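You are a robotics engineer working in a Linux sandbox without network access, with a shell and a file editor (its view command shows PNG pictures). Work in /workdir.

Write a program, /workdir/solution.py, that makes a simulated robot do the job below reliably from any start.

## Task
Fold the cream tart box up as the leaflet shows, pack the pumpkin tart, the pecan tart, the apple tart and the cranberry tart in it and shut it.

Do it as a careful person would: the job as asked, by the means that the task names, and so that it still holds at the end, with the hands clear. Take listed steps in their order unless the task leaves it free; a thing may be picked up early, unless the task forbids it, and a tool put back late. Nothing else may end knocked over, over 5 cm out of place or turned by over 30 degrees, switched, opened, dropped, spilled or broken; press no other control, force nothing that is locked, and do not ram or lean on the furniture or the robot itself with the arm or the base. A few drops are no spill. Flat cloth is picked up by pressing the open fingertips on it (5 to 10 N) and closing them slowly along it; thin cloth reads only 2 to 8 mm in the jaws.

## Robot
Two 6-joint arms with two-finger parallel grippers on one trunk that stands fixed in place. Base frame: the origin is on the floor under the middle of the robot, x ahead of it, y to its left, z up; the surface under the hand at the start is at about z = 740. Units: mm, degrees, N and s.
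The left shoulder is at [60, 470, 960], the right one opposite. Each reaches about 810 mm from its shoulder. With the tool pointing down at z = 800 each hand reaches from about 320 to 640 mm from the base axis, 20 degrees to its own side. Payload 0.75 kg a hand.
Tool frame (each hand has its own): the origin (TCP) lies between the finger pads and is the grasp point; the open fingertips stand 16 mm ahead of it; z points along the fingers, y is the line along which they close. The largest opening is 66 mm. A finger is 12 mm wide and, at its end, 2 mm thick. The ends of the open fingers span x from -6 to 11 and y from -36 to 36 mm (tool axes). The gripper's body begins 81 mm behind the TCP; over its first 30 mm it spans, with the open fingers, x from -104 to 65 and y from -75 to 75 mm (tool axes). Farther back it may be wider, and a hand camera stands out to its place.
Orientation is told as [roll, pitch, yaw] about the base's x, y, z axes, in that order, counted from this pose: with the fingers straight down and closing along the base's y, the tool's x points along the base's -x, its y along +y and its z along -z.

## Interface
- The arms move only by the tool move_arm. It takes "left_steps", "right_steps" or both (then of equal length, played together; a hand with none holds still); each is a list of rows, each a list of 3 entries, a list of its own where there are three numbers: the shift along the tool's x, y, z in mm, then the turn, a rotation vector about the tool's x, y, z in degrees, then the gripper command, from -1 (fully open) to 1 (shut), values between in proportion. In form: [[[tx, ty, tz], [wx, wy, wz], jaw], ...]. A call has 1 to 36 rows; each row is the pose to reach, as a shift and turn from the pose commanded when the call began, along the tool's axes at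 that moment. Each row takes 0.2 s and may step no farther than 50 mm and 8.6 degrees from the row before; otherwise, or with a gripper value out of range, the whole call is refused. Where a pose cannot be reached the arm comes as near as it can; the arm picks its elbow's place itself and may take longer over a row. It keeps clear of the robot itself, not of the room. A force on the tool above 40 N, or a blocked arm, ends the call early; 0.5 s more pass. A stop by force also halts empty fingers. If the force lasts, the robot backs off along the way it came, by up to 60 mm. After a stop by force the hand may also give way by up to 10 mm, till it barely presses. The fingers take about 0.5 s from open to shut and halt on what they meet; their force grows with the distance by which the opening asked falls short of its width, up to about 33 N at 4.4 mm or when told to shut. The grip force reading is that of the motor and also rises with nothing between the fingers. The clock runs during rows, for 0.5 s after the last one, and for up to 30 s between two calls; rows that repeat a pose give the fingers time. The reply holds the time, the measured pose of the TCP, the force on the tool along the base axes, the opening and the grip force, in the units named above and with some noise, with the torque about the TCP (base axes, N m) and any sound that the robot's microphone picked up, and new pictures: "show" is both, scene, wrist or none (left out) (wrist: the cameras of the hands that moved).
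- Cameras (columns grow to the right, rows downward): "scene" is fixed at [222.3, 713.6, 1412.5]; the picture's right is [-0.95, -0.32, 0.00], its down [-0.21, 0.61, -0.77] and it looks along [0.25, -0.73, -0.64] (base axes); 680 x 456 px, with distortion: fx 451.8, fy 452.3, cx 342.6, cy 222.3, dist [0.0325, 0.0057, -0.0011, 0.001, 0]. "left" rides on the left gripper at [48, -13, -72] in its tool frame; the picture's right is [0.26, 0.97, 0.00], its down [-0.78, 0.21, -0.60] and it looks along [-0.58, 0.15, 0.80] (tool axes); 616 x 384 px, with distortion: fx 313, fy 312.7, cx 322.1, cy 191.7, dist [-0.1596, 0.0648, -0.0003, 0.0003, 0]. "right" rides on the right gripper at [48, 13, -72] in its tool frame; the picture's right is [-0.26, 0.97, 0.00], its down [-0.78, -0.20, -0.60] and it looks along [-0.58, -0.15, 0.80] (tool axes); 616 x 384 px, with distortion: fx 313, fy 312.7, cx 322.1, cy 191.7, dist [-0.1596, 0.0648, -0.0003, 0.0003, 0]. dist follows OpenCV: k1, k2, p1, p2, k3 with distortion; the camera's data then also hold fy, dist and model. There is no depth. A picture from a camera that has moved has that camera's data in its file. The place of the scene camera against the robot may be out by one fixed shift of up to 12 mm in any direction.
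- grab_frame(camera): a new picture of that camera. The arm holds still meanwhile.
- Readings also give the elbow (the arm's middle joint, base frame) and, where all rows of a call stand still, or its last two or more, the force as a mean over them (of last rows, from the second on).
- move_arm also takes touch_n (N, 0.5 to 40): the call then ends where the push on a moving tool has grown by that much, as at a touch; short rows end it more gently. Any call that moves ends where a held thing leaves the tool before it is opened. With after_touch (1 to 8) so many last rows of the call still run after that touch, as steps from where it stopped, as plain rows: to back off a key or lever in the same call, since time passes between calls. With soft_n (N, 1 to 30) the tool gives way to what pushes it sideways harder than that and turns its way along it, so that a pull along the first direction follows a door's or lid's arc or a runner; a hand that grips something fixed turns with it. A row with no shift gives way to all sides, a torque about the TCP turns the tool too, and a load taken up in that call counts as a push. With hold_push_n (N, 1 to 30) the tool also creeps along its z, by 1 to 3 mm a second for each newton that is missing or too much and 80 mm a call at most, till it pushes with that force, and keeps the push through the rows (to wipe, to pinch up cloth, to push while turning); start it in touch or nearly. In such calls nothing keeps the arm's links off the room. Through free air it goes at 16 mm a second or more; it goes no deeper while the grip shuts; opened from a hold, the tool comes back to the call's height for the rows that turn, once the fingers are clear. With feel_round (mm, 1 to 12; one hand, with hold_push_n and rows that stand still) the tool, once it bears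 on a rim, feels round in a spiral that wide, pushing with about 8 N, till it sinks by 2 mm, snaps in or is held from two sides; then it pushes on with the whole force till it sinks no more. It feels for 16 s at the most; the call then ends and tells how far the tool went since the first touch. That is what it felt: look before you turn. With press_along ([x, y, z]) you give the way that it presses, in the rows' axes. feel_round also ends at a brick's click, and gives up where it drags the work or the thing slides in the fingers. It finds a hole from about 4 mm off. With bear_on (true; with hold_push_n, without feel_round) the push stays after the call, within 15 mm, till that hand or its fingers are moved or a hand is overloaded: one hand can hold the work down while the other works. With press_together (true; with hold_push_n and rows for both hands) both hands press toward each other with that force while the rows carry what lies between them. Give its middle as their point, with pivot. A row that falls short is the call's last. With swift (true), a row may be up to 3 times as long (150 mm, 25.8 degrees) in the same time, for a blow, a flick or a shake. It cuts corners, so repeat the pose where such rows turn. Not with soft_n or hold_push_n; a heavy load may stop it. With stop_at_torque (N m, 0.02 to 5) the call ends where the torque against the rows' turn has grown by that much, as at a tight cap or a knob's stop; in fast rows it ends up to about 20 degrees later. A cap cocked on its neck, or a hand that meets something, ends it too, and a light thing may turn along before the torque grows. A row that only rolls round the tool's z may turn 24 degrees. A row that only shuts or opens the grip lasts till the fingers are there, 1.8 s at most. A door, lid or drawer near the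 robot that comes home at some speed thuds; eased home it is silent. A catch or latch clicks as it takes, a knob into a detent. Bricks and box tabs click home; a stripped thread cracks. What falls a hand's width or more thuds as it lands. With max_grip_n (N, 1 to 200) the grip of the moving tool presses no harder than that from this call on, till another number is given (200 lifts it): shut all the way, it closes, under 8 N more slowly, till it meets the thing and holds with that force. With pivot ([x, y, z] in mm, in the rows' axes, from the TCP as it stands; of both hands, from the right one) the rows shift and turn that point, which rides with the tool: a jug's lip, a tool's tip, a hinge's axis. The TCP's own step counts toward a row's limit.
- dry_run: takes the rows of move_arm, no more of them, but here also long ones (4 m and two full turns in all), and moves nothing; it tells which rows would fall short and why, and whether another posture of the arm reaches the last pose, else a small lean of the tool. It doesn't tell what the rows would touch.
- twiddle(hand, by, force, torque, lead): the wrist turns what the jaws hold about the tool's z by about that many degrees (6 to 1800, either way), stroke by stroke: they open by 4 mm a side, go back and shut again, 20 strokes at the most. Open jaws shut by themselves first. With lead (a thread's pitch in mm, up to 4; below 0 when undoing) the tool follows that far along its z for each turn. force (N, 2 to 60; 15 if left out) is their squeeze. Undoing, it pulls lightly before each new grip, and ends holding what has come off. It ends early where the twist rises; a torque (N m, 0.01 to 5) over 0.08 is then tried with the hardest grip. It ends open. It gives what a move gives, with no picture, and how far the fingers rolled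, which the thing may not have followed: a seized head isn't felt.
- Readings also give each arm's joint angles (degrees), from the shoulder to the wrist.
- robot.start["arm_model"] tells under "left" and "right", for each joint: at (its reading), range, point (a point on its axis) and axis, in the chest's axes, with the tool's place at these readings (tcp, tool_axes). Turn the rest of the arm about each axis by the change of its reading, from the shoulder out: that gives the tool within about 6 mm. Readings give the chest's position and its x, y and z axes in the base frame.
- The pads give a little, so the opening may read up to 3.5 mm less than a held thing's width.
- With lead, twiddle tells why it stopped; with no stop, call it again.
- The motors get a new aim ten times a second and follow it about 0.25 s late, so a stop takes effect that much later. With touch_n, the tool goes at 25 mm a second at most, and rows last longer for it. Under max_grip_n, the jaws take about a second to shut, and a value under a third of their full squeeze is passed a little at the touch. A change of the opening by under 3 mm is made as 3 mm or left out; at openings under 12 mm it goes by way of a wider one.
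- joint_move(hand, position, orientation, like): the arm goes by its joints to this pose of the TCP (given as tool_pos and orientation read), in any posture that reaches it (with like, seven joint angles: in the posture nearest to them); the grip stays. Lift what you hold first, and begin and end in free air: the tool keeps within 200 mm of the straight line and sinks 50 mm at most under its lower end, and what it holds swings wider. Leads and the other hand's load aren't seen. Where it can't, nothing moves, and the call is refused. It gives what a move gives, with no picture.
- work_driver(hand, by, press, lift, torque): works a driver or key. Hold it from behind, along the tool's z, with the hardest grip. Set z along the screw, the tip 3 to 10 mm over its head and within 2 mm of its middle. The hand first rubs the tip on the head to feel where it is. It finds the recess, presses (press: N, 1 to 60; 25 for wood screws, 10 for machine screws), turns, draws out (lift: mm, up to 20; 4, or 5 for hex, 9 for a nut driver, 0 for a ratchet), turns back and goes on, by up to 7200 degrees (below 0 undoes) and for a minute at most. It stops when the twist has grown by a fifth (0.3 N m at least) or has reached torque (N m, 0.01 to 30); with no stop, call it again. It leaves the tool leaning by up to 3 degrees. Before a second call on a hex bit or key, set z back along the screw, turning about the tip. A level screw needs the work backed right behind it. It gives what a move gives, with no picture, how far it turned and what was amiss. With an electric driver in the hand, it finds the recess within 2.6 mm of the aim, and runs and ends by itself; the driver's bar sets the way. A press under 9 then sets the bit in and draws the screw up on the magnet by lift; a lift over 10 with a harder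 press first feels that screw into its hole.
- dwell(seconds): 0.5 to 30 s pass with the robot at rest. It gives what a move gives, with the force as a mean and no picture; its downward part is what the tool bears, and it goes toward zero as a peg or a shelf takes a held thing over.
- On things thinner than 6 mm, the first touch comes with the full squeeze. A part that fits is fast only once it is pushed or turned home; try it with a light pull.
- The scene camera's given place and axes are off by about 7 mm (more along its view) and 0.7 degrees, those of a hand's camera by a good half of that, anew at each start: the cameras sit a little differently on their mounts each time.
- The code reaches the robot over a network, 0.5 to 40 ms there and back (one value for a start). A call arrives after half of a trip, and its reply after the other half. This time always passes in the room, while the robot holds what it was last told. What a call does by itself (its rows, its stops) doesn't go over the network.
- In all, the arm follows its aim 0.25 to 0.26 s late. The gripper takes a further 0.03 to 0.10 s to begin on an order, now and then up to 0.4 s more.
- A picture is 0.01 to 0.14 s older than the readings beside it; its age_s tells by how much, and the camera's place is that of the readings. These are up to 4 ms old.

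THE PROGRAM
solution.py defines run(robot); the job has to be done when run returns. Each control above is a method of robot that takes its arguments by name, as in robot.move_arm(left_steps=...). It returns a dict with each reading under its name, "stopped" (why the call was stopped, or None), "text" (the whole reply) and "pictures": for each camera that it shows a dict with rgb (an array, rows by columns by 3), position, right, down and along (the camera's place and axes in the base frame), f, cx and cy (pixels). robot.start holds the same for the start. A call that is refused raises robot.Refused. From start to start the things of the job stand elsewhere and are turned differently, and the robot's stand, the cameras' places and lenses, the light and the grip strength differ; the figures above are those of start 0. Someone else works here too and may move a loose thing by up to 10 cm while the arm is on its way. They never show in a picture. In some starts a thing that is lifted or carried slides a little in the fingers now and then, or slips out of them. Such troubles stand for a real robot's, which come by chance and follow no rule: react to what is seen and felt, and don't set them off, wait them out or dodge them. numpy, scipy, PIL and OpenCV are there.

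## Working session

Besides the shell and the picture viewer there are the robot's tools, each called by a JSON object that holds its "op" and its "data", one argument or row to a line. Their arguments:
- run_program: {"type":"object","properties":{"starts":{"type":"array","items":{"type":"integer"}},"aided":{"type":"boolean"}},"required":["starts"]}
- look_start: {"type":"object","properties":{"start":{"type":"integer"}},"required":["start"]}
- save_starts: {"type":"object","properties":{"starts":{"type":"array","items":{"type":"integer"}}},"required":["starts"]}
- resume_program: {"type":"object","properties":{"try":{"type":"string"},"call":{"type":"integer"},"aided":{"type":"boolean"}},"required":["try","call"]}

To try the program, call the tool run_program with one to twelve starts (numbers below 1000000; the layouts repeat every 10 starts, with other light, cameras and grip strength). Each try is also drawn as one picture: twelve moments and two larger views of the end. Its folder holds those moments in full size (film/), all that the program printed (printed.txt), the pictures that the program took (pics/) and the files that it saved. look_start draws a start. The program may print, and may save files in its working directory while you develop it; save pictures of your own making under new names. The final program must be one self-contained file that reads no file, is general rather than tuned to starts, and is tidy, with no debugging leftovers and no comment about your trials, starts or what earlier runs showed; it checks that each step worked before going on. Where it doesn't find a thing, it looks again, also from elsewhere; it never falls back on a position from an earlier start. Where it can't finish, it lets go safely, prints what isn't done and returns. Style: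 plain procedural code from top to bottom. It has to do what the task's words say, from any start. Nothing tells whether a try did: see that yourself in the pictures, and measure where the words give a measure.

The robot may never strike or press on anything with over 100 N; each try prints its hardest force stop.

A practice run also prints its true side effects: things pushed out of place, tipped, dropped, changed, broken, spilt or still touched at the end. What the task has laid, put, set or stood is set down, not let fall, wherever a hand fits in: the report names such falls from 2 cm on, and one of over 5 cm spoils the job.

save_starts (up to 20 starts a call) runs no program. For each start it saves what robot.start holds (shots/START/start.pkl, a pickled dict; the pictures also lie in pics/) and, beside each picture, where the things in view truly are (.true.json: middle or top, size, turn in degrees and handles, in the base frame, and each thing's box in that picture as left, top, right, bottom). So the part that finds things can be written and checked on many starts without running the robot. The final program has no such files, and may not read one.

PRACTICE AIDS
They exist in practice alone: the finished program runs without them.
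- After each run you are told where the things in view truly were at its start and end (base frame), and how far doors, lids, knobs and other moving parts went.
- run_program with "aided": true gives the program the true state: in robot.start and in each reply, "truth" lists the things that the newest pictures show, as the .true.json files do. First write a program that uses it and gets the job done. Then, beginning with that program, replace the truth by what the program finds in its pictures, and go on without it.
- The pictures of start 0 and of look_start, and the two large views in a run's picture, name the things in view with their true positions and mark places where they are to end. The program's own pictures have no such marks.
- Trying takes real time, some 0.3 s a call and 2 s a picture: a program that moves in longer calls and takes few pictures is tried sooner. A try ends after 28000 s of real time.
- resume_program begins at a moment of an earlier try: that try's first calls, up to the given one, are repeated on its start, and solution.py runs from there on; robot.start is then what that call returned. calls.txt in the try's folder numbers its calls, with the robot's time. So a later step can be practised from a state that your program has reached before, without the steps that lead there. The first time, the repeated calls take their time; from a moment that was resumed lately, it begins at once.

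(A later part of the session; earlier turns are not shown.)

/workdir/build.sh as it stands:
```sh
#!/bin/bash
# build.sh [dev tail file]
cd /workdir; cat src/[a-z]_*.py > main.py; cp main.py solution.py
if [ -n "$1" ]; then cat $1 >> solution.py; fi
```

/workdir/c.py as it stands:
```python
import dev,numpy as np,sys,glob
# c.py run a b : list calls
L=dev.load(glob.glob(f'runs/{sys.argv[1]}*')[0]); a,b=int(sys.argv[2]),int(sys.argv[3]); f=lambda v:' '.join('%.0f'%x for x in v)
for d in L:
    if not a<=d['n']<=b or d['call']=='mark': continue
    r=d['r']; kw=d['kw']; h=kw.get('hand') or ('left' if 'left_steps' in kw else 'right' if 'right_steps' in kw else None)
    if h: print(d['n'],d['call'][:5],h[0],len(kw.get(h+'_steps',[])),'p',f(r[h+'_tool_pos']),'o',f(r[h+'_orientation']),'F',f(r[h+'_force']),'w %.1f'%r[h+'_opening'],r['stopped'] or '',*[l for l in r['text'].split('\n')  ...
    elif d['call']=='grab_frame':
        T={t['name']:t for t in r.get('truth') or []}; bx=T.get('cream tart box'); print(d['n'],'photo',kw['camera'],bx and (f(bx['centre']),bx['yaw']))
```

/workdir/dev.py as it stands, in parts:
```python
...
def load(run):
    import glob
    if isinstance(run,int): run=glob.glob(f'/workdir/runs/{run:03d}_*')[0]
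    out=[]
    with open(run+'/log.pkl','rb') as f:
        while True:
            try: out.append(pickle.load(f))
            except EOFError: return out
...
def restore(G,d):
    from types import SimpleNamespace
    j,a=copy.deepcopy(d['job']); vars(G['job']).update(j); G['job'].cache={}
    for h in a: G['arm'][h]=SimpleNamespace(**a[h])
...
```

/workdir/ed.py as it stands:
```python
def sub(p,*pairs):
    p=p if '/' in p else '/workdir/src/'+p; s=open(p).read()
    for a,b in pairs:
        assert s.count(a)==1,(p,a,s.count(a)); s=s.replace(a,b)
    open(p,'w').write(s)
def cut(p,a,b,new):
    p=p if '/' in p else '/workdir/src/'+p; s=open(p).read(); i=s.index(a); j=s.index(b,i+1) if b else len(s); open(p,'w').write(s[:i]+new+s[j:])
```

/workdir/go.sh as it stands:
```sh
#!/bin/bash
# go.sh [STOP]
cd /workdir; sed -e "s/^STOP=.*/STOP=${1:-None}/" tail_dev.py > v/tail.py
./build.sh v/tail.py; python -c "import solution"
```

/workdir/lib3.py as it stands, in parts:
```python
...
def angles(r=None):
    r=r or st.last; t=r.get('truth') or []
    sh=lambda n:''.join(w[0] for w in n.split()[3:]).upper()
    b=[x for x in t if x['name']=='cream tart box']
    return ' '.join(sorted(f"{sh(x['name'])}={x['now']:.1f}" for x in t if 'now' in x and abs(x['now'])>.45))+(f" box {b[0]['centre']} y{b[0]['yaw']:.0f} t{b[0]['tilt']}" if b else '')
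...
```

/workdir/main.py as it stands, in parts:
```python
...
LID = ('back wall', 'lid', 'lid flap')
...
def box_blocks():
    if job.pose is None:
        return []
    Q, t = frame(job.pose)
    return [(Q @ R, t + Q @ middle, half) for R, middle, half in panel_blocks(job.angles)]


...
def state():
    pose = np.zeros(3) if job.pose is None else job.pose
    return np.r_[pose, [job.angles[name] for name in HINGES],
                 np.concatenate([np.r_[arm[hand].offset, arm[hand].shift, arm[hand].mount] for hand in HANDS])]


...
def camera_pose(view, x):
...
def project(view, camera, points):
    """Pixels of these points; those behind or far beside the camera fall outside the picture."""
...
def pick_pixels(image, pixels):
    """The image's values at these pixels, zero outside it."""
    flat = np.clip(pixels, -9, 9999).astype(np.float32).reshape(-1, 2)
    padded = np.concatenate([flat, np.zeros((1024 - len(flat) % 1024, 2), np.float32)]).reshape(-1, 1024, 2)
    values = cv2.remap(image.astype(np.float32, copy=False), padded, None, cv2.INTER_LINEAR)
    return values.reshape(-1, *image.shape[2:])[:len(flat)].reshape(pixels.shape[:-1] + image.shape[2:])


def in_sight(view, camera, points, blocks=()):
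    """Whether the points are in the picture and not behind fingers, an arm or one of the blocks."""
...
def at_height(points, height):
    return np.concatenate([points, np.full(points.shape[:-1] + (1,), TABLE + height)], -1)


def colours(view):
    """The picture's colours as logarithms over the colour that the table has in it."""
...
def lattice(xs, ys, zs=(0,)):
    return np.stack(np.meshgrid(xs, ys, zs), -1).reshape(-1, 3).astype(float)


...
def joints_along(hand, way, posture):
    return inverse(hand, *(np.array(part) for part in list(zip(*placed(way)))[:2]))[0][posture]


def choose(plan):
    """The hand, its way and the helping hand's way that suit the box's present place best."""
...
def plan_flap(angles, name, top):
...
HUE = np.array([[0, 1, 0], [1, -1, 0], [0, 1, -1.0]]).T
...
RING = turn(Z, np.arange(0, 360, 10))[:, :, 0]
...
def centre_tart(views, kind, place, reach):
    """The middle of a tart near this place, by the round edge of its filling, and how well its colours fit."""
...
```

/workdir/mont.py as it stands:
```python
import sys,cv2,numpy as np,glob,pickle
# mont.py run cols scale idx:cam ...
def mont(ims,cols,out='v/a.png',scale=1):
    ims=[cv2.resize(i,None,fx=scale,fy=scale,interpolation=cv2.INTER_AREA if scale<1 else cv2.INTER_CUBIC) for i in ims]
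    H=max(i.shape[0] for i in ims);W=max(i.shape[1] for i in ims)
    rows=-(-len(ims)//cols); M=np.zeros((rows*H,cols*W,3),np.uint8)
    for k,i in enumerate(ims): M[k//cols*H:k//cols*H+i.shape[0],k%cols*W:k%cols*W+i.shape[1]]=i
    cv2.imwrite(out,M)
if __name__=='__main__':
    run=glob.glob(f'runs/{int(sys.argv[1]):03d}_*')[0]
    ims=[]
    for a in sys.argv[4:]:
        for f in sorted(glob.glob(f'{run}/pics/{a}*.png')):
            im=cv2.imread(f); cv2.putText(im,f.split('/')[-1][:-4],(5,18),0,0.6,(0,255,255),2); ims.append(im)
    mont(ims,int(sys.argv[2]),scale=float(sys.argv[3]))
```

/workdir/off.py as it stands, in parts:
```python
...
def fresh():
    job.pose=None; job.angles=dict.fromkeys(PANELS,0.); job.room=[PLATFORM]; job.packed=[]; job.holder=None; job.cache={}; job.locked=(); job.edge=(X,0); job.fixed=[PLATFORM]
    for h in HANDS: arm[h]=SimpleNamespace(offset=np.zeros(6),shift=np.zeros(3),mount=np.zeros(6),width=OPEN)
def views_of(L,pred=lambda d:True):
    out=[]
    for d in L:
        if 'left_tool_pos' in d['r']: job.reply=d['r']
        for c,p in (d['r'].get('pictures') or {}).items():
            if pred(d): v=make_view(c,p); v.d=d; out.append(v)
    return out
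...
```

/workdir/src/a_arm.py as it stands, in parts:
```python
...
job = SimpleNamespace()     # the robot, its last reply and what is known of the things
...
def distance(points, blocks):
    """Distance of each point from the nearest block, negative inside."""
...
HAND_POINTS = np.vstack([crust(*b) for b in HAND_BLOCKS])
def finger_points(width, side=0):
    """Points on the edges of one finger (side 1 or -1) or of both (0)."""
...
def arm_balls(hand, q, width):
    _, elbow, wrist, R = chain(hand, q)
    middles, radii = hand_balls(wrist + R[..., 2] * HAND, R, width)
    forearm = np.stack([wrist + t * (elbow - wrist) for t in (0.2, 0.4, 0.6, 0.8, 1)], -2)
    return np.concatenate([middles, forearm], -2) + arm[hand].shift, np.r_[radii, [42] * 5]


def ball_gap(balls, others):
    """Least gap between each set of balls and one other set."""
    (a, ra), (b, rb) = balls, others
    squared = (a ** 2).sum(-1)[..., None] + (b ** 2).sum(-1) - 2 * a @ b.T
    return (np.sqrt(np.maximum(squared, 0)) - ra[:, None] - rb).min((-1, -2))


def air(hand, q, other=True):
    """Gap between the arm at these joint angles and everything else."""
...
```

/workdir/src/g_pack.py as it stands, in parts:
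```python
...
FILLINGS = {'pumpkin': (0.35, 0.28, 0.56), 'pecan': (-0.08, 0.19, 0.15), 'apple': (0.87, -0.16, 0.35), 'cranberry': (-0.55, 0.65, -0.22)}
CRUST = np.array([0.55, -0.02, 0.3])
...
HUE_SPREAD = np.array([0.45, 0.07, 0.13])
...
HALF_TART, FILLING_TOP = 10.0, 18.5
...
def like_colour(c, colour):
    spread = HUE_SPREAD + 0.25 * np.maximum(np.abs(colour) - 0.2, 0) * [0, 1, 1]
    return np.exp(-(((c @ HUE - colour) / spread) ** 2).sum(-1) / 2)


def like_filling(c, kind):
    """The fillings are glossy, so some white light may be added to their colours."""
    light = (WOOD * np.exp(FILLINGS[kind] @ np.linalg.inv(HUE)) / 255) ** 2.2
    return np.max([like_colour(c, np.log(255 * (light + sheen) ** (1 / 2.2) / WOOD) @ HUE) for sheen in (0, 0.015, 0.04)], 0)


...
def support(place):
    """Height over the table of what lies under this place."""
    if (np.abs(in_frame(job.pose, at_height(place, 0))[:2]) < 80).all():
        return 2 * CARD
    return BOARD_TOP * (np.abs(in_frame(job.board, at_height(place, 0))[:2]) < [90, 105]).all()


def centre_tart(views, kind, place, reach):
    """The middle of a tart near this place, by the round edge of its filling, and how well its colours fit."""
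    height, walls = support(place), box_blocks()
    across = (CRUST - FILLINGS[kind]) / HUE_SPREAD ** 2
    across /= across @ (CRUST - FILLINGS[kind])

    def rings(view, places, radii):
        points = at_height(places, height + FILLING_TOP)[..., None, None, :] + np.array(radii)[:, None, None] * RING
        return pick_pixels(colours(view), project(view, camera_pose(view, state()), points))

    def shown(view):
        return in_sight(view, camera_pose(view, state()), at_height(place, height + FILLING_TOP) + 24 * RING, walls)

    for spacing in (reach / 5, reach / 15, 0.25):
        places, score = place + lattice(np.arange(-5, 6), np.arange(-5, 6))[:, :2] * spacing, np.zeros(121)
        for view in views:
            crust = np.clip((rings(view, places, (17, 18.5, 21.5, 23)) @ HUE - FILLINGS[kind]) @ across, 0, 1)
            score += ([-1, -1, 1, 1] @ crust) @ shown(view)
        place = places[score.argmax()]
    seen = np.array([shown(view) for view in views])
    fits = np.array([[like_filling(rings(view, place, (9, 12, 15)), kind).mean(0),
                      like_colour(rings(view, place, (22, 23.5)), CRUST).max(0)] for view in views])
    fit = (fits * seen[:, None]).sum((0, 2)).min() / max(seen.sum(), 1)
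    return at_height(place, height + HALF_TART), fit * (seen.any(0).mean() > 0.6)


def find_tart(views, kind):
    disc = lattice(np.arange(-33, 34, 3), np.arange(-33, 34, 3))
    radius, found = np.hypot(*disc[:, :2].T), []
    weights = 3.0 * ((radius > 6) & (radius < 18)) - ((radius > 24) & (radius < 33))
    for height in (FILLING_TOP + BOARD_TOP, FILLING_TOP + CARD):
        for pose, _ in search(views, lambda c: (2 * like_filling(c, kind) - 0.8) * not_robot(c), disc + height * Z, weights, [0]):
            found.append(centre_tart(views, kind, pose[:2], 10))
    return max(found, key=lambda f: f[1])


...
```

```bash
cd /workdir && cat src/d_find.py
```

```text
# ---------------------------------------------------------------- finding things on the table

CELL = 6.0
GRID = np.stack(np.meshgrid(np.arange(0, 1000, CELL), np.arange(-700, 800, CELL), indexing='ij'), -1)
BOARD_TOP = 12.0
WOOD = np.array([108, 76, 58.0])


def at_height(points, height):
    return np.concatenate([points, np.full(points.shape[:-1] + (1,), TABLE + height)], -1)


def colours(view):
    """The picture's colours as logarithms over the colour that the table has in it."""
    if not hasattr(view, 'colours'):
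        camera, points = camera_pose(view, state()), at_height(GRID[45:125:2, 40:200:2].reshape(-1, 2), 0)
        logs = np.log(cv2.GaussianBlur(view.rgb, (0, 0), 0.8) + 5)
        seen = pick_pixels(logs, project(view, camera, points))[in_sight(view, camera, points)]
        table = np.log(WOOD)
        for reach in (0.5, 0.35, 0.25, 0.25):
            away = seen - table
            near = (np.abs(away[:, 1]) < reach) & (np.ptp(away, axis=1) < reach / 2)
            table = np.median(seen[near], 0) if near.sum() > 20 else table
        view.colours = (logs - table).astype(np.float32)
    return view.colours


def not_robot(c):
    return (c[..., 0] > -0.3) | (c[..., 2] - c[..., 0] < 0.3)


def like_card(c):
    return np.clip((c[..., 2] - 0.55) / 0.2, -1, 1) * not_robot(c)


def like_board(c):
    tests = (c[..., 1] - 0.35, 2 * (c[..., 1] - c[..., 2] - 0.03), 2 * (c[..., 0] - c[..., 1] + 0.22))
    return np.clip(np.min(tests, 0) / 0.08, -1, 1) * not_robot(c)


def like_table(c):
    wood = (np.abs(c[..., 1] + 0.1) < 0.5) & (np.abs(c[..., 0] - c[..., 1]) < 0.09) & (np.abs(c[..., 2] - c[..., 1]) < 0.12)
    return np.where(wood, 1.0, -1.0) * not_robot(c)


def plan_view(views, likeness, height, behind=()):
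    """What the views show at this height above the table: for each cell, from -1 (unlike) to 1 (like)."""
    points, total, count = at_height(GRID, height), 0, 0
    for view in views:
        camera = camera_pose(view, state())
        value = pick_pixels(likeness(colours(view)), project(view, camera, points)) * in_sight(view, camera, points, behind)
        total, count = total + value, count + np.abs(value)
    return (total / (count + 0.5)).astype(np.float32)


def search(views, likeness, points, weights, yaws, near=None, keep_off=()):
    """Places (x, y, yaw) where weighted points of a thing suit the views best, with their scores."""
    level = np.round(points[:, 2] / 20).astype(int)
    layers = {k: plan_view(views, likeness, points[level == k, 2].mean()) for k in set(level)}
    scores = np.zeros((len(yaws),) + GRID.shape[:2], np.float32)
    for score, yaw in zip(scores, yaws):
        cells = np.round((points @ turn(Z, yaw).T)[:, :2] / CELL).astype(int)
        for k, layer in layers.items():
            corner = np.minimum(cells[level == k].min(0), 0)
            kernel = np.zeros(np.maximum(cells[level == k].max(0), 0) - corner + 1, np.float32)
            np.add.at(kernel, tuple((cells[level == k] - corner).T), weights[level == k] / np.abs(weights).sum())
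            score += cv2.filter2D(layer, -1, kernel, anchor=(int(-corner[1]), int(-corner[0])), borderType=cv2.BORDER_CONSTANT)
    if near is not None:
        scores[:, np.linalg.norm(GRID - near[:2], axis=-1) > 180] = -1
    scores[:, distance(at_height(GRID, 0), keep_off) < 0] = -1
    found = []
    for _ in range(3):
        k, i, j = np.unravel_index(scores.argmax(), scores.shape)
        found.append((np.r_[GRID[i, j], yaws[k]], scores[k, i, j]))
        scores[max(k - 3, 0):k + 4, max(i - 4, 0):i + 5, max(j - 4, 0):j + 5] = -1
    return found


def lattice(xs, ys, zs=(0,)):
    return np.stack(np.meshgrid(xs, ys, zs), -1).reshape(-1, 3).astype(float)


def card_points(angles, spacing):
    """Points all over the card, in the box's frame."""
    flat, points = lattice(np.arange(-126, 127, spacing), np.arange(-183, 328, spacing)), []
    for (R, t), panel in zip(folded(angles).values(), PANELS.values()):
        inward = np.cross(Z, np.roll(panel.outline, -1, 0) - panel.outline)
        points.append(t + flat[(flat @ inward.T >= (panel.outline * inward).sum(1)).all(1)] @ R.T)
    return np.vstack(points)


def search_box(views, yaws, near=None):
    card, ground = card_points(job.angles, 9), lattice(np.arange(-210, 211, 6), np.arange(-260, 400, 6))
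    away = (np.linalg.norm(ground[:, None, :2] - card[:, :2], axis=-1) - 0.4 * card[:, 2]).min(1)
    ring = ground[(away > 10) & (away < 28)]
    weights = np.r_[np.full(len(card), 1 / len(card)), np.full(len(ring), -1 / len(ring))]
    return search(views, like_card, np.vstack([card, ring]), weights, yaws, near)


def search_leaflet(views):
    """The leaflet is a sheet that leans back from the middle of its lower edge."""
    def sheet(xs, ups):
        return lattice(xs, ups) @ turn(X, 63).T

    paper = sheet(np.arange(-200, 201, 10), (8, 45, 90, 135, 180, 225))
    around = np.vstack([lattice(np.arange(-230, 231, 10), (-10, -18)), sheet((-245, -235, -225, 225, 235, 245), np.arange(0, 140, 15))])
    weights = np.r_[np.full(len(paper), 1 / len(paper)), np.full(len(around), -1 / len(around))]
    blank = [(R, middle, half + [0, 0, 5]) for R, middle, half in box_blocks()]
    return search(views, like_card, np.vstack([paper, around]), weights, np.arange(-150, 1, 5), keep_off=blank)[0]


def search_board(views, near=None):
    points = lattice(np.arange(-105, 106, 5), np.arange(-120, 121, 5), (BOARD_TOP,))
    outside = (np.abs(points[:, :2]) - [85, 100]).max(1)
    weights = 1.0 * ((outside < -2) & (outside > -18)) - 0.8 * (outside > 4)
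    return search(views, like_board, points, weights, np.arange(-90, 90, 3), near)[0]


def search_table_edge(views, covered):
    """The table's near edge as the direction across it and its distance from the base."""
    wood = plan_view(views, like_table, 0, covered)
    near = np.linalg.norm(GRID - [300, 50], axis=-1) < 480
    best = (-np.inf, None, None)
    for angle in np.arange(-70, 71):
        inward = turn(Z, angle)[:, 0]
        bins = np.clip(GRID[near] @ inward[:2] / CELL, 0, 199).astype(int)
        score = np.correlate(np.bincount(bins, wood[near], 200), np.r_[-np.ones(8), np.ones(8)], 'valid')[15:70]
        best = max(best, (score.max(), inward, (score.argmax() + 23) * CELL), key=lambda found: found[0])
    return best[1:]


# ---------------------------------------------------------------- looking

VIEW_AXES = np.array([turn(turn(Z, heading)[:, 0], lean) @ turn(Z, roll) @ DOWN for roll in range(0, 360, 30)
                      for lean in (0, 15, 30) for heading in range(0, 360 if lean else 1, 45)])


def viewpoints(hand, target, distances):
    """Joint angles, in free air, from which the hand's camera has the target in the open part of its picture."""
    view = job.first_views[hand]
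    offsets = [view.place + d * unit(view.axes @ [0, -0.2, 1]) for d in distances]
    p = np.concatenate([target - VIEW_AXES @ offset for offset in offsets])
    q, room = inverse(hand, p, np.tile(VIEW_AXES, (len(offsets), 1, 1)))
    q = q[0][(room[0] > 12) & (p[:, 2] > TABLE + 100)]
    return q[air(hand, q, other=False) > 45]


def imagine(hand, q):
    """The view that the hand would have at these joint angles, with the other arm parked."""
    view = SimpleNamespace(**vars(job.first_views[hand]))
    view.read, view.slip = q - arm[hand].offset, np.zeros(6)
    view.balls = arm_balls(OTHER[hand], parked(OTHER[hand]), OPEN)
    return view


def information(view, x):
    edges = outline_in(view, x)
    rates = np.einsum('ni,nij->nj', edges.way, pixel_rates(view, x, edges))
    H = (rates.T * np.where(edges.crisp, 0.3, 0.03)) @ rates
    return H[:-6, :-6] - H[:-6, -6:] @ np.linalg.solve(H[-6:, -6:] + np.diag(1 / SLIP ** 2), H[-6:, :-6])


def telling_views(hands, targets, distances, spread, count):
    """One viewpoint after another, each the one that adds most to what the earlier ones tell."""
    x, choices, random = state(), [], np.random.default_rng(job.looks)
    job.looks += 1
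    for hand in hands:
        qs = np.vstack([viewpoints(hand, target, distances) for target in targets])
        choices += [(hand, q, information(imagine(hand, q), x) * np.outer(spread, spread)) for q in random.permutation(qs)[:count]]
    known = np.eye(len(x))
    while choices:
        gains = [np.linalg.slogdet(known + H)[1] - np.abs(q - joints(hand)).max() / 150 for hand, q, H in choices]
        hand, q, H = choices.pop(int(np.argmax(gains)))
        try:
            view = photo_from(hand, q)
        except (Trouble, job.robot.Refused):
            continue
        known += H
        yield view


def park(hand):
    if np.abs(joints(hand) - parked(hand)).max() > 8:
        travel(hand, parked(hand))


def photo_from(hand, q):
    park(OTHER[hand])
    travel(hand, q)
    return still_photo(hand)


def still_photo(hand):
    grip(hand, OPEN) if arm[hand].width < OPEN else None
    wait(0.5)
    return photo(hand)


def on_table(point):
    Q, t = frame(job.pose)
    return t + Q @ point


def share(views, x, without=()):
    """Number of edge points that the views bear out, and their share of those expected."""
    found, expected = sum(agreement(view, x, without).sum(1) for view in views)
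    return found, found / (expected + 1)


def line_up(view, x, spans):
    """Turn and shift the camera of one view until it agrees with the flat blank; says whether it does."""
    view.slip, tries = np.zeros(6), []
    for guess in slide_outline(view, x, [-3, -2, -1], spans, (0.7, 0.7, 2)):
        view.slip = np.r_[0, 0, 0, guess]
        refine([view], x, x, 0 * x, (12, 8, 5, 3), slip=[12, 12, 12, 5, 5, 5])
        tries.append((merit([view], x), view.slip))
        view.slip = np.zeros(6)
    view.slip = max(tries, key=lambda t: t[0])[1]
    found, part = share([view], x)
    return found > 40 and part > 0.6


def calibrate(blank_spread=(25, 25, 4)):
    """Fit both arms' errors and the blank's place to pictures of the flat blank."""
    prior, spread = state(), np.zeros(len(state()))
    spread[POSE] = blank_spread
    for hand in HANDS:
        prior[FIXES[hand]], spread[FIXES[hand]] = 0, [1, 0.5, 0.5, 2, 2, 3, 7, 2, 2, 3, 3, 4, 0.3, 0.3, 0.3]
    x, views = state(), []
    for hand in HANDS:
        wanted, misses = np.zeros(len(x)), 0
        wanted[FIXES[hand]] = spread[FIXES[hand]]
        for view in telling_views([hand], [on_table([0, y, 0]) for y in (-30, 80)], (240, 320), wanted, 120):
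            if line_up(view, x, (9, 9, 8)):
                views.append(view)
                x, _ = refine(views, x, prior, spread, (4, 4))
                adopt(x)
            else:
                misses += 1
            if misses > 3 or sum(v.camera == hand for v in views) == 9:
                break
        if sum(v.camera == hand for v in views) < 9:
            return None
    x, _ = refine(views, x, prior, spread, (3, 3))
    if min(share([view], x)[1] for view in views) < 0.5 or max(np.abs(view.slip / SLIP).max() for view in views) > 6:
        return None
    adopt(x)
    for hand in HANDS:
        arm[hand].offset, arm[hand].shift, arm[hand].mount = np.split(x[FIXES[hand]], [6, 9])
        arm[hand].q = joints(hand)
        arm[hand].p, arm[hand].R = measured(hand)
    return views


def overview():
    views = []
    for hand in HANDS:
        for y in (-30, 260):
            qs = viewpoints(hand, np.array([460, -MIRROR[hand] * y, TABLE]), (430,))
            qs = qs[forward(hand, qs)[0][:, 0] < 400]
            views.append(photo_from(hand, qs[np.abs(qs - parked(hand)).sum(1).argmin()]))
    park(hand)
    return views + [photo('scene')]


def leaflet_blocks(pose):
    Q, t = frame(pose)
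    return [block(Q @ turn(X, 63), t, (-215, 0, -10), (215, 300, 4)), block(Q, t, (-215, 0, 0), (215, 195, 20))]


def board_block(pose):
    return block(*frame(pose), (-87, -102, 0), (87, 102, 36))


def survey(views):
    """Find the blank, the leaflet, the board and the table's edge, and calibrate the arms."""
    for _ in range(4):
        views = views + overview()
        job.pose = search_box(views, np.arange(-180, 180, 4))[0][0]
        job.room = [PLATFORM] + leaflet_blocks(search_leaflet(views)[0])
        close = calibrate()
        if close:
            break
        views = []
    else:
        raise Trouble('the flat blank was not found')
    views = close + views
    leaflet, job.board = leaflet_blocks(search_leaflet(views)[0]), search_board(views)[0]
    job.fixed = [PLATFORM] + leaflet
    job.room = job.fixed + [board_block(job.board)]
    job.edge = search_table_edge(views, [(R, middle, half + 5) for R, middle, half in job.room[1:] + box_blocks()])


def box_spread(ranges, moved):
    spread = np.zeros(len(state()))
    spread[POSE] = moved, moved, moved / 2
    spread[ANGLES] = [np.ptp(ranges[name]) / 3 if name in ranges else 2.5 * (job.angles[name] != 0 and name not in job.locked)
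                      for name in HINGES]
    return spread


def place_box(views, prior, ranges, wide):
    """Fit the box's place by the panels whose hinges are known."""
    spread, starts = box_spread({}, 15), [prior]
    if wide:
        for pose, _ in search_box(views, prior[2] + np.arange(-44, 45, 4), prior):
            starts.append(np.r_[pose, prior[3:]])
    best = (-np.inf, prior)
    for start in starts:
        for view in views:
            view.slip = np.zeros(6)
        view = max(views, key=lambda v: outline_in(v, start, ranges).crisp.sum())
        guesses = slide_outline(view, start, [0, 1, 2], (20, 20, 9), (2, 2, 1.5), ranges)
        for guess in [np.zeros(3)] + guesses:
            x = np.r_[start[POSE] + guess, start[3:]]
            x, _ = refine(views, x, x, spread, (6, 4, 3), ranges)
            best = max(best, (merit(views, x, ranges), x), key=lambda found: found[0])
    return best[1]


def fit_box(views, ranges, wide=False):
    """The state that suits the views, with the hinges named in ranges sought between their limits."""
    prior, spread = state(), box_spread(ranges, 15)
    beam, todo = [place_box(views, prior, ranges, wide)], [name for name in HINGES if name in ranges]
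    prior[POSE] = beam[0][POSE]
    for view in views:
        view.slip = np.zeros(6)
    while todo:
        name, tries = todo.pop(0), []
        count, within = (4, np.inf) if name == 'front wall' else (2, 8)      # the front wall shows few edges of its own
        k, values = ANGLES.start + HINGES.index(name), np.arange(ranges[name][0], ranges[name][1] + 1, 3.0)
        if name == 'wall top':
            continue
        for x in beam:
            trial = np.tile(x, (len(values), 1))
            trial[:, k] = values
            if name == 'inner wall':
                trial[:, k - 1] = np.clip(values * 0.5 + 0.5 * (prior[k - 1] - prior[k]), -10, 90)
                trial[:, k] -= trial[:, k - 1]
            score = np.array([merit(views, t, todo, 3) for t in trial])
            for _ in range(count):
                i = score.argmax()
                t, _ = refine(views, trial[i], prior, spread, (4, 3), todo)
                tries.append((merit(views, t, todo) - ((t[k] - prior[k]) / spread[k]) ** 2 / 2, t))
                score[max(i - 2, 0):i + 3] = -np.inf
        tries.sort(key=lambda found: -found[0])
        beam = [t for m, t in tries[:count] if m == tries[0][0] or (m > tries[0][0] - within and np.abs(t - tries[0][1]).max() > 4)]
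    return refine(views, beam[0], prior, spread, (3, 2))


def look(ranges=None, wide=False):
    """Look at the box from as many sides as it takes to know its place and the hinges named in ranges."""
    ranges, views = ranges or {}, []
    moving = [name for name in HINGES if set(lineage(name)) & set(ranges)] or ['floor']
    places = folded(job.angles)
    middle = np.mean([places[name][1] + places[name][0] @ PANELS[name].outline.mean(0) for name in moving], 0)
    targets = [on_table(middle * t) for t in (0.3, 0.8)]
    for view in telling_views(HANDS, targets, (330,) if wide else (250, 310), box_spread(ranges, 5), 30):
        views.append(view)
        if len(views) < 2:
            continue
        x, unsure = fit_box(views, ranges, wide)
        found, expected = sum(agreement(v, x) for v in views)
        shown = all(found[k] >= 0.45 * expected[k] - 2 for k in range(len(PANELS)))
        if found.sum() > 80 and found.sum() > 0.65 * expected.sum() and (shown or len(views) > 3) and unsure[:2].max() < 1:
            adopt(x)
            return views
        wide = wide or found.sum() < 0.5 * expected.sum()
        if len(views) == 5:
            break
    raise Trouble('the box is not where or as it should be')


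def glance(hands):
    """Check from where the hands hover that the box is still there, and correct its place a little."""
    views, prior = [still_photo(hand) for hand in hands], state()
    x, _ = refine(views, prior, prior, box_spread({}, 2), (7, 4, 3))
    found, expected = sum(agreement(view, x).sum(1) for view in views)
    if found < 0.5 * expected - 5 or np.abs(x - prior)[POSE].max() > 8:
        raise Trouble('the box is not where it was')
    if found > 25:
        job.pose = x[POSE]
```

```bash
cd /workdir && cat > t20.py <<'EOF'
from off import *
import sys
np.set_printoptions(precision=2,suppress=True,linewidth=200)
def at(run,n):
    fresh(); L=dev.load(glob.glob(f'runs/{run}*')[0]); s=[d for d in L if d['tag']=='surveyed'][0]; dev.restore(vars(M),s)
    d=[d for d in L if d['n']==n and 'job' in d and d['call']!='mark'][0]; dev.restore(vars(M),d)
    return L,views_of([e for e in L if e['n']<=n],lambda e:e['n']==n)[0]
if __name__=='__main__':
    L,v=at(sys.argv[1],int(sys.argv[2])); kind=sys.argv[3]
    print(job.tarts[kind],centre_tart([v],kind,job.tarts[kind][:2],8))
    c=colours(v); print('table',np.exp(np.log(cv2.GaussianBlur(v.rgb,(0,0),.8)+5)[0,0]-c[0,0]))
    for r in (9,12,15,22,23.5):
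        px=project(v,camera_pose(v,state()),job.tarts[kind]+8.5*Z+r*RING); print(r,np.median(pick_pixels(c,px)@HUE,0),px.mean(0),in_sight(v,camera_pose(v,state()),job.tarts[kind]+8.5*Z+r*RING).mean())
EOF
python t20.py 077 735 pumpkin
```

```text
[ 400.25 -278.    762.  ] (array([ 402.92, -278.  ,  762.  ]), np.float64(0.26692905337479156))
table [110.24  83.47  69.54]
9 [0.16 0.24 0.24] [315.35  63.15] 1.0
12 [0.11 0.3  0.39] [315.34  62.92] 1.0
15 [0.1  0.33 0.44] [315.32  62.63] 1.0
22 [0.13 0.1  0.43] [315.26  61.7 ] 1.0
23.5 [0.28 0.06 0.41] [315.24  61.46] 1.0
```

```bash
cd /workdir && cat > v/e1.py <<'EOF'
from ed import sub,cut
cut('g_pack.py','def centre_tart','def find_tart','''def centre_tart(views, kind, place, reach):
    """The middle of a tart near this place, by the round edge of its filling, and how well that edge and its colour fit."""
    height, walls = support(place), box_blocks()
    across = (CRUST - FILLINGS[kind]) / HUE_SPREAD ** 2
    across /= across @ (CRUST - FILLINGS[kind])

    def rings(view, places, radii):
        points = at_height(places, height + FILLING_TOP)[..., None, None, :] + np.array(radii)[:, None, None] * RING
        return pick_pixels(colours(view), project(view, camera_pose(view, state()), points))

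    def edge(view, places):
        return np.clip([-0.5, -0.5, 0.5, 0.5] @ (rings(view, places, (17, 18.5, 21.5, 23)) @ HUE @ across), -0.5, 0.8)

    def shown(view):
        return in_sight(view, camera_pose(view, state()), at_height(place, height + FILLING_TOP) + 24 * RING, walls)

    for spacing in (reach / 5, reach / 15, 0.25):
        places = place + lattice(np.arange(-5, 6), np.arange(-5, 6))[:, :2] * spacing
        place = places[sum(edge(view, places) @ shown(view) for view in views).argmax()]
    seen = np.array([shown(view) for view in views])
    fits = np.array([[2 * like_filling(rings(view, place, (9, 12, 15)), kind).mean(0), edge(view, place) > 0.2] for view in views])
    colour, roundness = (fits * seen[:, None]).sum((0, 2)) / max(seen.sum(), 1)
    return at_height(place, height + HALF_TART), min(colour, 2 * roundness - 1) * (seen.any(0).mean() > 0.6)


''')
EOF
PYTHONPATH=. python v/e1.py; ./go.sh; cat > t21.py <<'EOF'
from t20 import *
for run in sorted(glob.glob('runs/07[3457]_start*')):
    fresh(); L=dev.load(run); s=[d for d in L if d['tag']=='surveyed']
    if not s: continue
    dev.restore(vars(M),s[0]); job.locked=(); home=dict(job.tarts)
    V=views_of(L,lambda e:e['tag']=='tarts' or (e['tag']=='s16' and e['call']=='grab_frame'))
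    rng=np.random.default_rng(0)
    for v in V[:2]+([V[2]] if '077' in run else []):
        out=[]
        for k in FILLINGS:
            m,f=centre_tart([v],k,home[k][:2]+[3,-2],8)
            bad=max(centre_tart([v],k,home[k][:2]+r*RING[rng.integers(36),:2],8)[1] for r in (18,22,28,36,50,70,85))
            out.append('%.2f/%.2f d%.1f'%(f,bad,np.linalg.norm(m-home[k])))
        print(run[5:],v.d['n'],' | '.join(out))
EOF
python t21.py
```

```text
073_start0 72 0.17/0.00 d1.0 | 0.64/0.28 d0.5 | 1.00/-0.44 d0.7 | 0.94/-0.00 d0.2
073_start0 75 0.61/0.06 d0.4 | 1.00/0.22 d3.0 | 1.00/-0.00 d0.4 | 0.73/-0.00 d0.6
073_start2 72 0.89/1.00 d2.7 | 0.50/0.39 d0.6 | 1.00/-0.22 d1.2 | 1.00/0.11 d0.2
073_start2 75 0.44/-0.44 d0.5 | 0.45/0.23 d3.7 | 1.00/-0.00 d0.4 | 0.78/0.44 d0.4
073_start3 72 0.17/0.11 d2.1 | 1.00/-0.00 d0.4 | 1.00/-0.00 d0.7 | 1.00/0.00 d0.2
073_start3 75 0.29/0.00 d3.3 | 0.56/-0.08 d1.5 | 1.00/-0.06 d0.7 | 0.80/0.55 d1.0
073_start5 73 1.00/0.33 d0.6 | 0.92/0.14 d0.4 | 1.00/0.22 d0.4 | 1.00/-0.00 d0.1
073_start5 76 1.00/0.00 d0.4 | 0.84/0.37 d0.3 | 1.00/0.10 d0.7 | 1.00/1.00 d0.4
073_start6 72 0.67/0.83 d2.8 | 0.50/0.33 d1.2 | 1.00/-0.00 d0.5 | 1.00/0.11 d0.5
073_start6 75 0.61/-0.11 d1.7 | 1.00/0.50 d0.9 | 1.00/0.58 d0.4 | 1.00/1.00 d0.5
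073_start7 72 0.65/0.75 d3.8 | 0.61/0.17 d2.9 | 1.00/-0.00 d1.7 | 1.00/0.33 d0.5
073_start7 75 0.56/0.11 d1.9 | 0.67/0.33 d1.1 | 1.00/-0.00 d0.5 | 0.94/-0.00 d0.7
074_start0 72 0.28/0.28 d2.5 | 1.00/0.00 d0.7 | 1.00/-0.22 d0.7 | 1.00/0.17 d0.8
074_start0 75 0.50/-0.56 d2.0 | 0.62/0.31 d2.0 | 1.00/-0.00 d0.4 | 0.72/-0.00 d1.0
074_start2 72 0.33/0.28 d2.6 | 0.00/-0.00 d1.0 | 1.00/0.42 d0.8 | 1.00/-0.06 d0.5
074_start2 75 0.28/-0.50 d2.9 | 0.60/0.28 d1.9 | 1.00/-0.00 d0.4 | 0.89/0.61 d0.6
074_start3 72 0.22/0.00 d2.1 | 1.00/-0.00 d0.6 | 1.00/-0.00 d1.1 | 1.00/0.00 d0.5
074_start3 75 0.29/0.00 d3.2 | 0.56/0.08 d1.6 | 1.00/0.00 d0.1 | 0.80/0.55 d1.0
074_start5 74 1.00/0.39 d0.4 | 0.77/0.15 d0.7 | 1.00/0.33 d0.7 | 1.00/-0.00 d0.4
074_start5 77 1.00/0.00 d0.2 | 1.00/0.40 d0.7 | 1.00/0.03 d0.5 | 1.00/1.00 d0.4
074_start6 72 0.67/0.83 d2.8 | 0.50/0.28 d1.2 | 1.00/-0.00 d0.7 | 1.00/0.11 d0.6
074_start6 75 0.61/0.04 d2.0 | 1.00/0.33 d1.2 | 1.00/0.83 d0.2 | 1.00/1.00 d0.4
074_start7 72 0.39/0.22 d0.6 | 1.00/0.06 d0.1 | 1.00/-0.00 d0.7 | 1.00/0.00 d0.4
074_start7 75 0.33/-0.00 d1.9 | 0.83/0.51 d0.7 | 1.00/0.18 d0.7 | 1.00/1.00 d0.7
074_start9 72 0.56/0.28 d1.5 | 0.78/0.50 d0.4 | 1.00/0.00 d1.0 | 1.00/0.06 d0.5
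074_start9 75 0.39/0.02 d2.2 | 0.83/0.50 d1.0 | 1.00/0.00 d0.2 | 1.00/1.00 d0.4
075_start0 72 0.28/0.28 d2.6 | 1.00/-0.00 d0.9 | 1.00/-0.28 d0.7 | 1.00/0.00 d0.7
075_start0 75 0.61/-0.50 d2.4 | 0.54/0.23 d1.7 | 1.00/-0.00 d0.4 | 0.72/-0.00 d1.2
075_start2 72 0.33/0.22 d2.6 | 1.00/-0.00 d1.0 | 1.00/0.42 d0.7 | 1.00/-0.06 d0.2
075_start2 75 0.28/0.06 d2.5 | 0.61/0.17 d1.4 | 1.00/-0.00 d0.7 | 0.89/0.67 d0.9
075_start3 72 0.17/0.17 d1.9 | 1.00/-0.00 d0.4 | 1.00/-0.00 d0.7 | 1.00/0.00 d0.2
075_start3 75 0.29/0.00 d3.6 | 0.61/0.04 d1.5 | 1.00/-0.06 d0.4 | 0.80/0.55 d1.2
075_start5 73 1.00/0.39 d0.6 | 0.85/0.21 d0.4 | 1.00/0.28 d0.2 | 1.00/0.06 d0.2
075_start5 76 1.00/-0.00 d0.6 | 1.00/0.42 d0.4 | 1.00/0.00 d0.4 | 1.00/1.00 d0.4
075_start6 72 0.61/0.83 d3.2 | 0.50/0.39 d0.7 | 1.00/-0.00 d0.5 | 1.00/0.11 d0.5
075_start6 75 0.61/-0.04 d1.7 | 1.00/0.28 d1.2 | 1.00/0.58 d0.2 | 1.00/1.00 d0.4
075_start7 72 0.22/0.17 d2.6 | 0.63/0.54 d0.9 | 1.00/0.00 d0.7 | 1.00/-0.00 d0.5
075_start7 75 0.28/-0.11 d2.7 | 0.39/0.50 d0.7 | 1.00/-0.00 d0.7 | 0.83/-0.00 d1.1
077_start2 735 0.33/0.17 d3.0 | 1.00/0.20 d1.2 | 0.00/0.00 d1.0 | 0.00/-0.00 d1.7
077_start2 742 0.19/-0.33 d3.7 | 1.00/0.00 d0.2 | 1.00/-0.00 d1.0 | 1.00/1.00 d0.4
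077_start2 745 0.47/0.52 d2.2 | 0.72/0.67 d1.8 | 1.00/-0.00 d0.9 | 0.83/0.89 d1.7
```

```bash
cd /workdir && cat > v/e1.py <<'EOF'
from ed import sub,cut
cut('g_pack.py','def centre_tart','def find_tart','''def centre_tart(views, kind, place):
    """The middle of a tart near this place, by the round edge of its filling, and how well its colours fit."""
    height, walls = support(place), box_blocks()
    across = (CRUST - FILLINGS[kind]) / HUE_SPREAD ** 2
    across /= across @ (CRUST - FILLINGS[kind])

    def rings(view, places, radii):
        points = at_height(places, height + FILLING_TOP)[..., None, None, :] + np.array(radii)[:, None, None] * RING
        return pick_pixels(colours(view), project(view, camera_pose(view, state()), points))

    def shown(view):
        return in_sight(view, camera_pose(view, state()), at_height(place, height + FILLING_TOP) + 24 * RING, walls)

    for spacing in (2, 0.7, 0.25):
        places, score = place + lattice(np.arange(-5, 6), np.arange(-5, 6))[:, :2] * spacing, np.zeros(121)
        for view in views:
            crust = np.clip((rings(view, places, (17, 18.5, 21.5, 23)) @ HUE - FILLINGS[kind]) @ across, 0, 1)
            score += ([-1, -1, 1, 1] @ crust) @ shown(view)
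        place = places[score.argmax()]
    seen = np.array([shown(view) for view in views])
    fits = np.array([[like_filling(rings(view, place, (9, 12, 15)), kind).mean(0),
                      like_colour(rings(view, place, (22, 23.5)), CRUST).max(0)] for view in views])
    fit = (fits * seen[:, None]).sum((0, 2)).min() / max(seen.sum(), 1)
    return at_height(place, height + HALF_TART), fit * (seen.any(0).mean() > 0.6)


''')
sub('g_pack.py',('centre_tart(views, kind, pose[:2], 10)','centre_tart(views, kind, pose[:2])'))
EOF
PYTHONPATH=. python v/e1.py; ./go.sh; cat > t21.py <<'EOF'
from t20 import *
ims=[]
for run in sorted(glob.glob('runs/07[57]_start*')):
    fresh(); L=dev.load(run); s=[d for d in L if d['tag']=='surveyed']
    if not s: continue
    dev.restore(vars(M),s[0]); job.locked=(); home=dict(job.tarts)
    V=views_of(L,lambda e:e['tag']=='tarts' or (e['tag']=='s16' and e['call']=='grab_frame'))
    for v in V[:2]+([V[2]] if '077' in run else []):
        out=[]
        for k in FILLINGS:
            m,f=find_tart([v],k); out.append('%.2f d%.1f'%(f,np.linalg.norm(m-home[k])))
        print(run[5:],v.d['n'],' | '.join(out))
        if len(ims)<6 or '077' in run:
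            g=lattice(np.arange(-35,35,.5),np.arange(-35,35,.5)).reshape(140,140,3)
            ims.append(np.hstack([pick_pixels(v.rgb,project(v,camera_pose(v,state()),home[k]+8.5*Z+g)) for k in FILLINGS])[...,::-1].astype(np.uint8).copy())
mont(ims,2,scale=1)
EOF
python t21.py
```

```text
075_start0 72 0.53 d1.8 | 0.85 d0.8 | 0.91 d0.5 | 0.81 d0.3
075_start0 75 0.74 d1.5 | 0.62 d1.4 | 0.81 d0.8 | 0.61 d1.2
075_start2 72 0.52 d1.9 | 0.09 d66.3 | 0.92 d0.5 | 0.84 d0.4
075_start2 75 0.58 d1.4 | 0.80 d1.4 | 0.83 d0.7 | 0.84 d0.7
075_start3 72 0.50 d1.0 | 0.53 d0.5 | 0.92 d0.3 | 0.74 d0.3
075_start3 75 0.61 d1.6 | 0.75 d0.8 | 0.85 d0.5 | 0.67 d0.7
075_start5 73 0.81 d0.0 | 0.84 d0.2 | 0.71 d0.0 | 0.84 d0.0
075_start5 76 0.80 d0.0 | 0.84 d0.4 | 0.77 d0.0 | 0.84 d0.0
075_start6 72 0.44 d0.7 | 0.56 d0.4 | 0.76 d0.5 | 0.74 d0.6
075_start6 75 0.52 d0.2 | 0.59 d0.7 | 0.79 d0.3 | 0.80 d0.5
075_start7 72 0.56 d1.1 | 0.87 d0.8 | 0.85 d0.4 | 0.80 d0.4
075_start7 75 0.59 d1.2 | 0.79 d0.8 | 0.89 d0.7 | 0.79 d0.8
077_start2 735 0.27 d3.8 | 0.41 d0.5 | 0.00 d74.3 | 0.00 d183.6
077_start2 742 0.59 d3.0 | 0.76 d0.4 | 0.86 d0.8 | 0.84 d0.5
077_start2 745 0.71 d1.6 | 0.72 d2.0 | 0.58 d1.0 | 0.68 d1.3
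```

View /workdir/v/a.png

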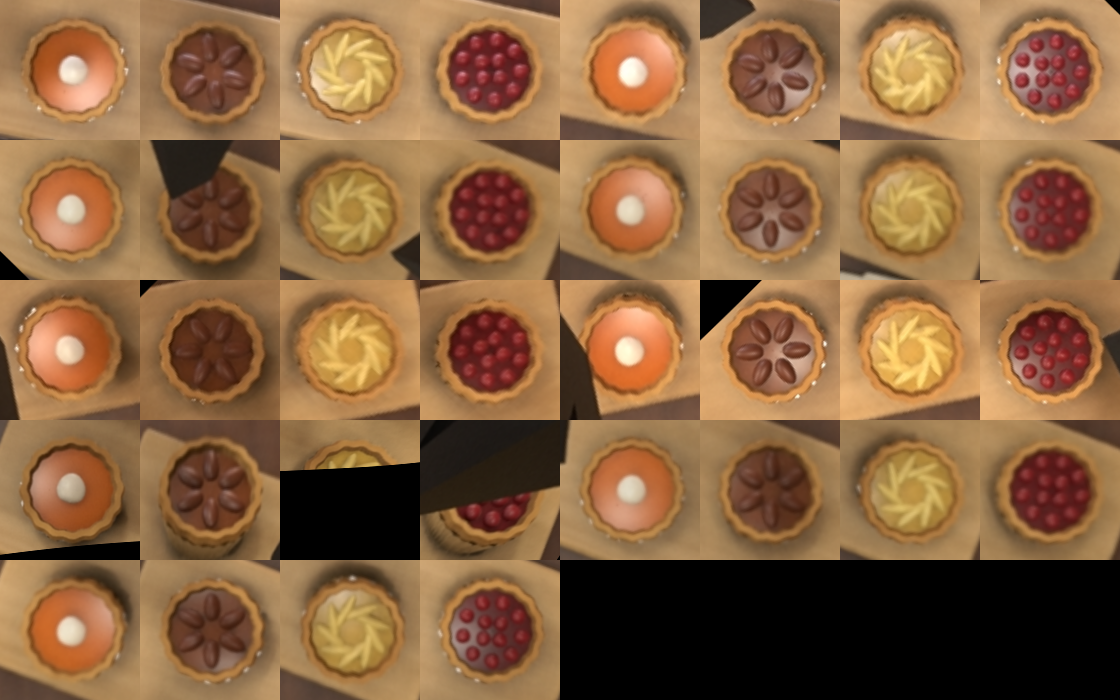

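```bash
cd /workdir && python c.py 077 644 658 | cut -c1-130; cat g.py; python g.py 077 651 653 698 700
```

```text
644 joint l 0 p 326 351 1017 o 2 -18 -32 F 3 -2 2 w 66.0 
645 joint r 0 p 229 -47 934 o -3 -10 26 F -1 -4 -1 w 66.0 
647 photo right ('379 -18 741', -29.0)
648 joint l 0 p 519 237 932 o -57 0 -34 F -8 1 -0 w 66.0 
649 joint r 0 p 378 -49 851 o -4 29 -97 F 0 0 1 w 66.0 
651 photo left ('379 -18 741', -29.0)
653 photo right ('379 -18 741', -29.0)
654 move_ r 4 p 380 -49 781 o -4 29 -98 F 0 -0 1 w 0.0 
655 move_ r 7 p 382 -49 768 o -4 29 -98 F 3 4 20 w 0.0 
656 move_ l 1 p 520 237 932 o -57 -0 -34 F 3 0 1 w 29.9 
657 move_ l 5 p 494 194 907 o -56 -1 -34 F 7 -2 -2 w 29.9 
658 move_ l 2 p 494 194 905 o -57 -1 -34 F 8 -2 -2 w 0.0 
from off import *
import sys
# g.py run calls... : overlay of the model as the program had it
L=dev.load(glob.glob(f'runs/{sys.argv[1]}*')[0]); ims=[]; fresh(); dev.restore(vars(M),[x for x in L if x['tag']=='surveyed'][0])
for d in L:
    if 'left_tool_pos' in d['r']: job.reply=d['r']
    if d['r'].get('pictures') and (str(d['n']) in sys.argv[2:] or any('-' in x and int(x.split('-')[0])<=d['n']<=int(x.split('-')[1]) for x in sys.argv[2:])):
        dev.restore(vars(M),d)
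        for c,p in d['r']['pictures'].items():
            v=make_view(c,p); v.d=d; x0=state(); x,_=refine([v],x0,x0,box_spread({},2),(7,4,3)); print(d['n'],agreement(v,x).sum(1).round(),(x-x0)[:3].round(1)); ims.append(draw(v,x))
mont(ims,min(3,len(ims)))
651 [ 79. 136.] [ 0.6 -2.   0.4]
653 [59. 92.] [ 0.4 -0.5 -0.2]
```

View /workdir/v/a.png

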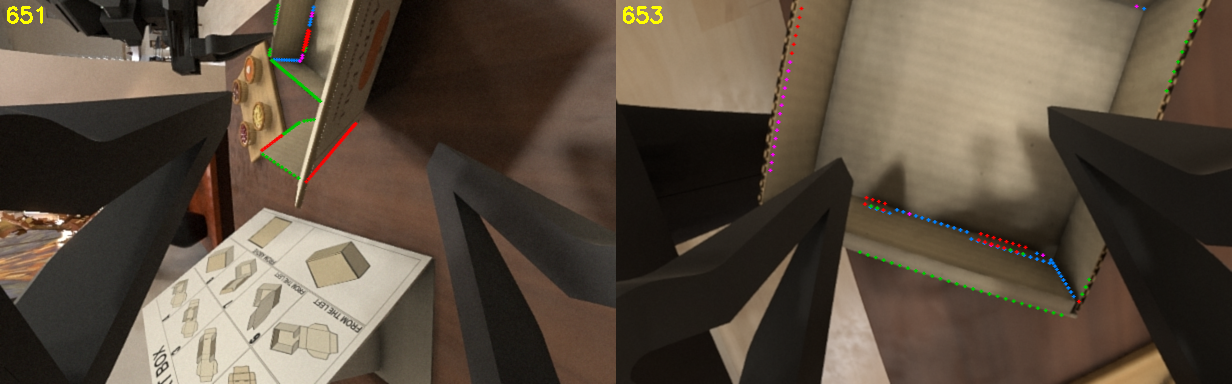

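```bash
cd /workdir && cat > t22.py <<'EOF'
from t20 import *
np.set_printoptions(precision=0)
L,v=at('077',653)
print([d['r']['text'][:600] for d in L if d['n']==659][0])
plan=plan_flap(job.angles,'lid flap',138); c=choose(plan); print(c.hand,c.cost,c.clear,{k:round(a) for k,a in job.angles.items()})
th=arm_balls('right',joints_along('right',c.help,c.help_posture)[-1],0)
for (p,R,w,f,box,t),q in zip(c.way,joints_along(c.hand,c.way,c.posture)):
    body=HAND_POINTS@R.T+p; fing=finger_points(w)@R.T+p
    d={n:distance(body,[b]).min() for n,b in box.blocks.items()}; n=min(d,key=d.get)
    e={n:distance(fing,[b]).min() for n,b in box.blocks.items() if n!='lid flap'}; m=min(e,key=e.get)
    print(p,[round(box.angles[k]) for k in LID],'body',n,round(d[n]),'low',round(body[:,2].min()),'fing',m,round(e[m]),'other',ball_gap(arm_balls(c.hand,q,0),th).round(),'room',air(c.hand,q,False).round(),q)
EOF
python t22.py; python - <<'EOF'
import dev,glob
L=dev.load(glob.glob('/workdir/runs/077*')[0])
for d in L:
    if d['call']=='move_arm' and 'left_steps' in d['kw'] and d['n'] in (555,556,557,601,602,603,658,659,706,707): print(d['n'],d['r']['left_opening'],d['r']['left_finger_force'],d['r']['left_force'],d['r']['right_force'])
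EOF
```

```text
time_s: 1105.1
left_tool_pos: [536.7, 223.4, 895.2]
left_orientation: [52.9, 3.2, -31.5]
left_force: [8.1, -2.6, 2.0]
left_wrist_torque: [-0.14, 0.19, 0.06]
left_opening: 0.0
left_finger_force: 0.0
left_joint angles: [44.0, 50.4, 0.0, 57.0, -50.5, 91.0, 18.8]
left_elbow: [254.1, 283.1, 1104.9]
right_tool_pos: [382.2, -52.7, 764.7]
right_orientation: [-4.2, 28.6, -98.4]
right_force: [-2.9, -4.5, 6.3]
right_wrist_torque: [0.02, -0.05, -0.02]
right_opening: 0.0
right_finger_force: 16.5
right_joint angles: [44.8, 40.6, 0.0, 93.7, 41.4, 31.4, 109.0]
right_elbow: [229.9, -300.8, 1149.0]
left joints 
left 6.0 13.617968144115885 {'front wall': 90, 'wall top': 86, 'inner wall': 93, 'back wall': 42, 'lid': 9, 'lid flap': -20, 'left side': 90, 'left front ear': 90, 'left back ear': 90, 'left lid wing': 87, 'right side': 90, 'right front ear': 90, 'right back ear': 90, 'right lid wing': 84}
[  2. 295. 201.] [42, 9, -20] body lid flap 116 low 172 fing lid 76 other 281.0 room 43.0 [  9.  49.  54.  55. 100. -22.]
[  2. 247. 173.] [42, 9, -20] body lid flap 61 low 144 fing lid 24 other 229.0 room 24.0 [ 14.  48.  62.  56.  92. -25.]
[  2. 251. 171.] [38, 9, 0] body lid flap 61 low 171 fing lid 20 other 233.0 room 18.0 [ 17.  43.  63.  42.  87. -20.]
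[  2. 253. 167.] [34, 10, 19] body lid flap 61 low 195 fing lid 20 other 235.0 room 8.0 [ 22.  40.  64.  27.  82. -13.]
[  2. 252. 159.] [30, 10, 39] body lid flap 61 low 214 fing lid 19 other 219.0 room -7.0 [28. 38. 65. 12. 78. -5.]
[  2. 250. 148.] [26, 10, 59] body lid flap 61 low 213 fing lid 19 other 183.0 room -11.0 [34. 39. 65. -4. 77.  5.]
[  2. 247. 134.] [22, 10, 79] body lid flap 61 low 175 fing lid 19 other 148.0 room -12.0 [ 40.  42.  64. -20.  79.  15.]
[  2. 245. 117.] [18, 10, 98] body left lid wing 58 low 130 fing lid 18 other 121.0 room -11.0 [ 45.  47.  62. -35.  83.  24.]
[  2. 243.  98.] [14, 10, 118] body left lid wing 36 low 81 fing lid 15 other 80.0 room -19.0 [ 49.  56.  58. -48.  90.  30.]
[  2. 243.  76.] [10, 10, 138] body lid 14 low 32 fing lid 10 other 17.0 room -25.0 [ 52.  66.  50. -60.  98.  33.]
[  2. 246. 198.] [26, 10, 59] body lid flap 111 low 263 fing lid 70 other 208.0 room 21.0 [34. 37. 59. -4. 85.  5.]
555 2.0 21.3 [-2.2, 4.1, 1.8] [0.2, 0.7, 16.8]
556 3.7 21.1 [-0.4, 2.8, 4.3] [-0.9, -2.3, 16.6]
601 2.0 21.6 [8.8, -3.6, 0.2] [1.6, 1.3, 18.0]
602 3.5 20.7 [-0.5, -2.0, -0.2] [1.4, 1.4, 16.9]
658 0.0 16.6 [8.2, -2.1, -2.3] [2.9, 2.9, 20.5]
659 0.0 0.0 [8.1, -2.6, 2.0] [-2.9, -4.5, 6.3]
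706 2.0 21.4 [-0.1, -0.6, -0.4] [1.8, 2.5, 19.4]
707 2.2 21.2 [-4.7, 1.8, 2.1] [2.9, 3.5, 18.0]
```

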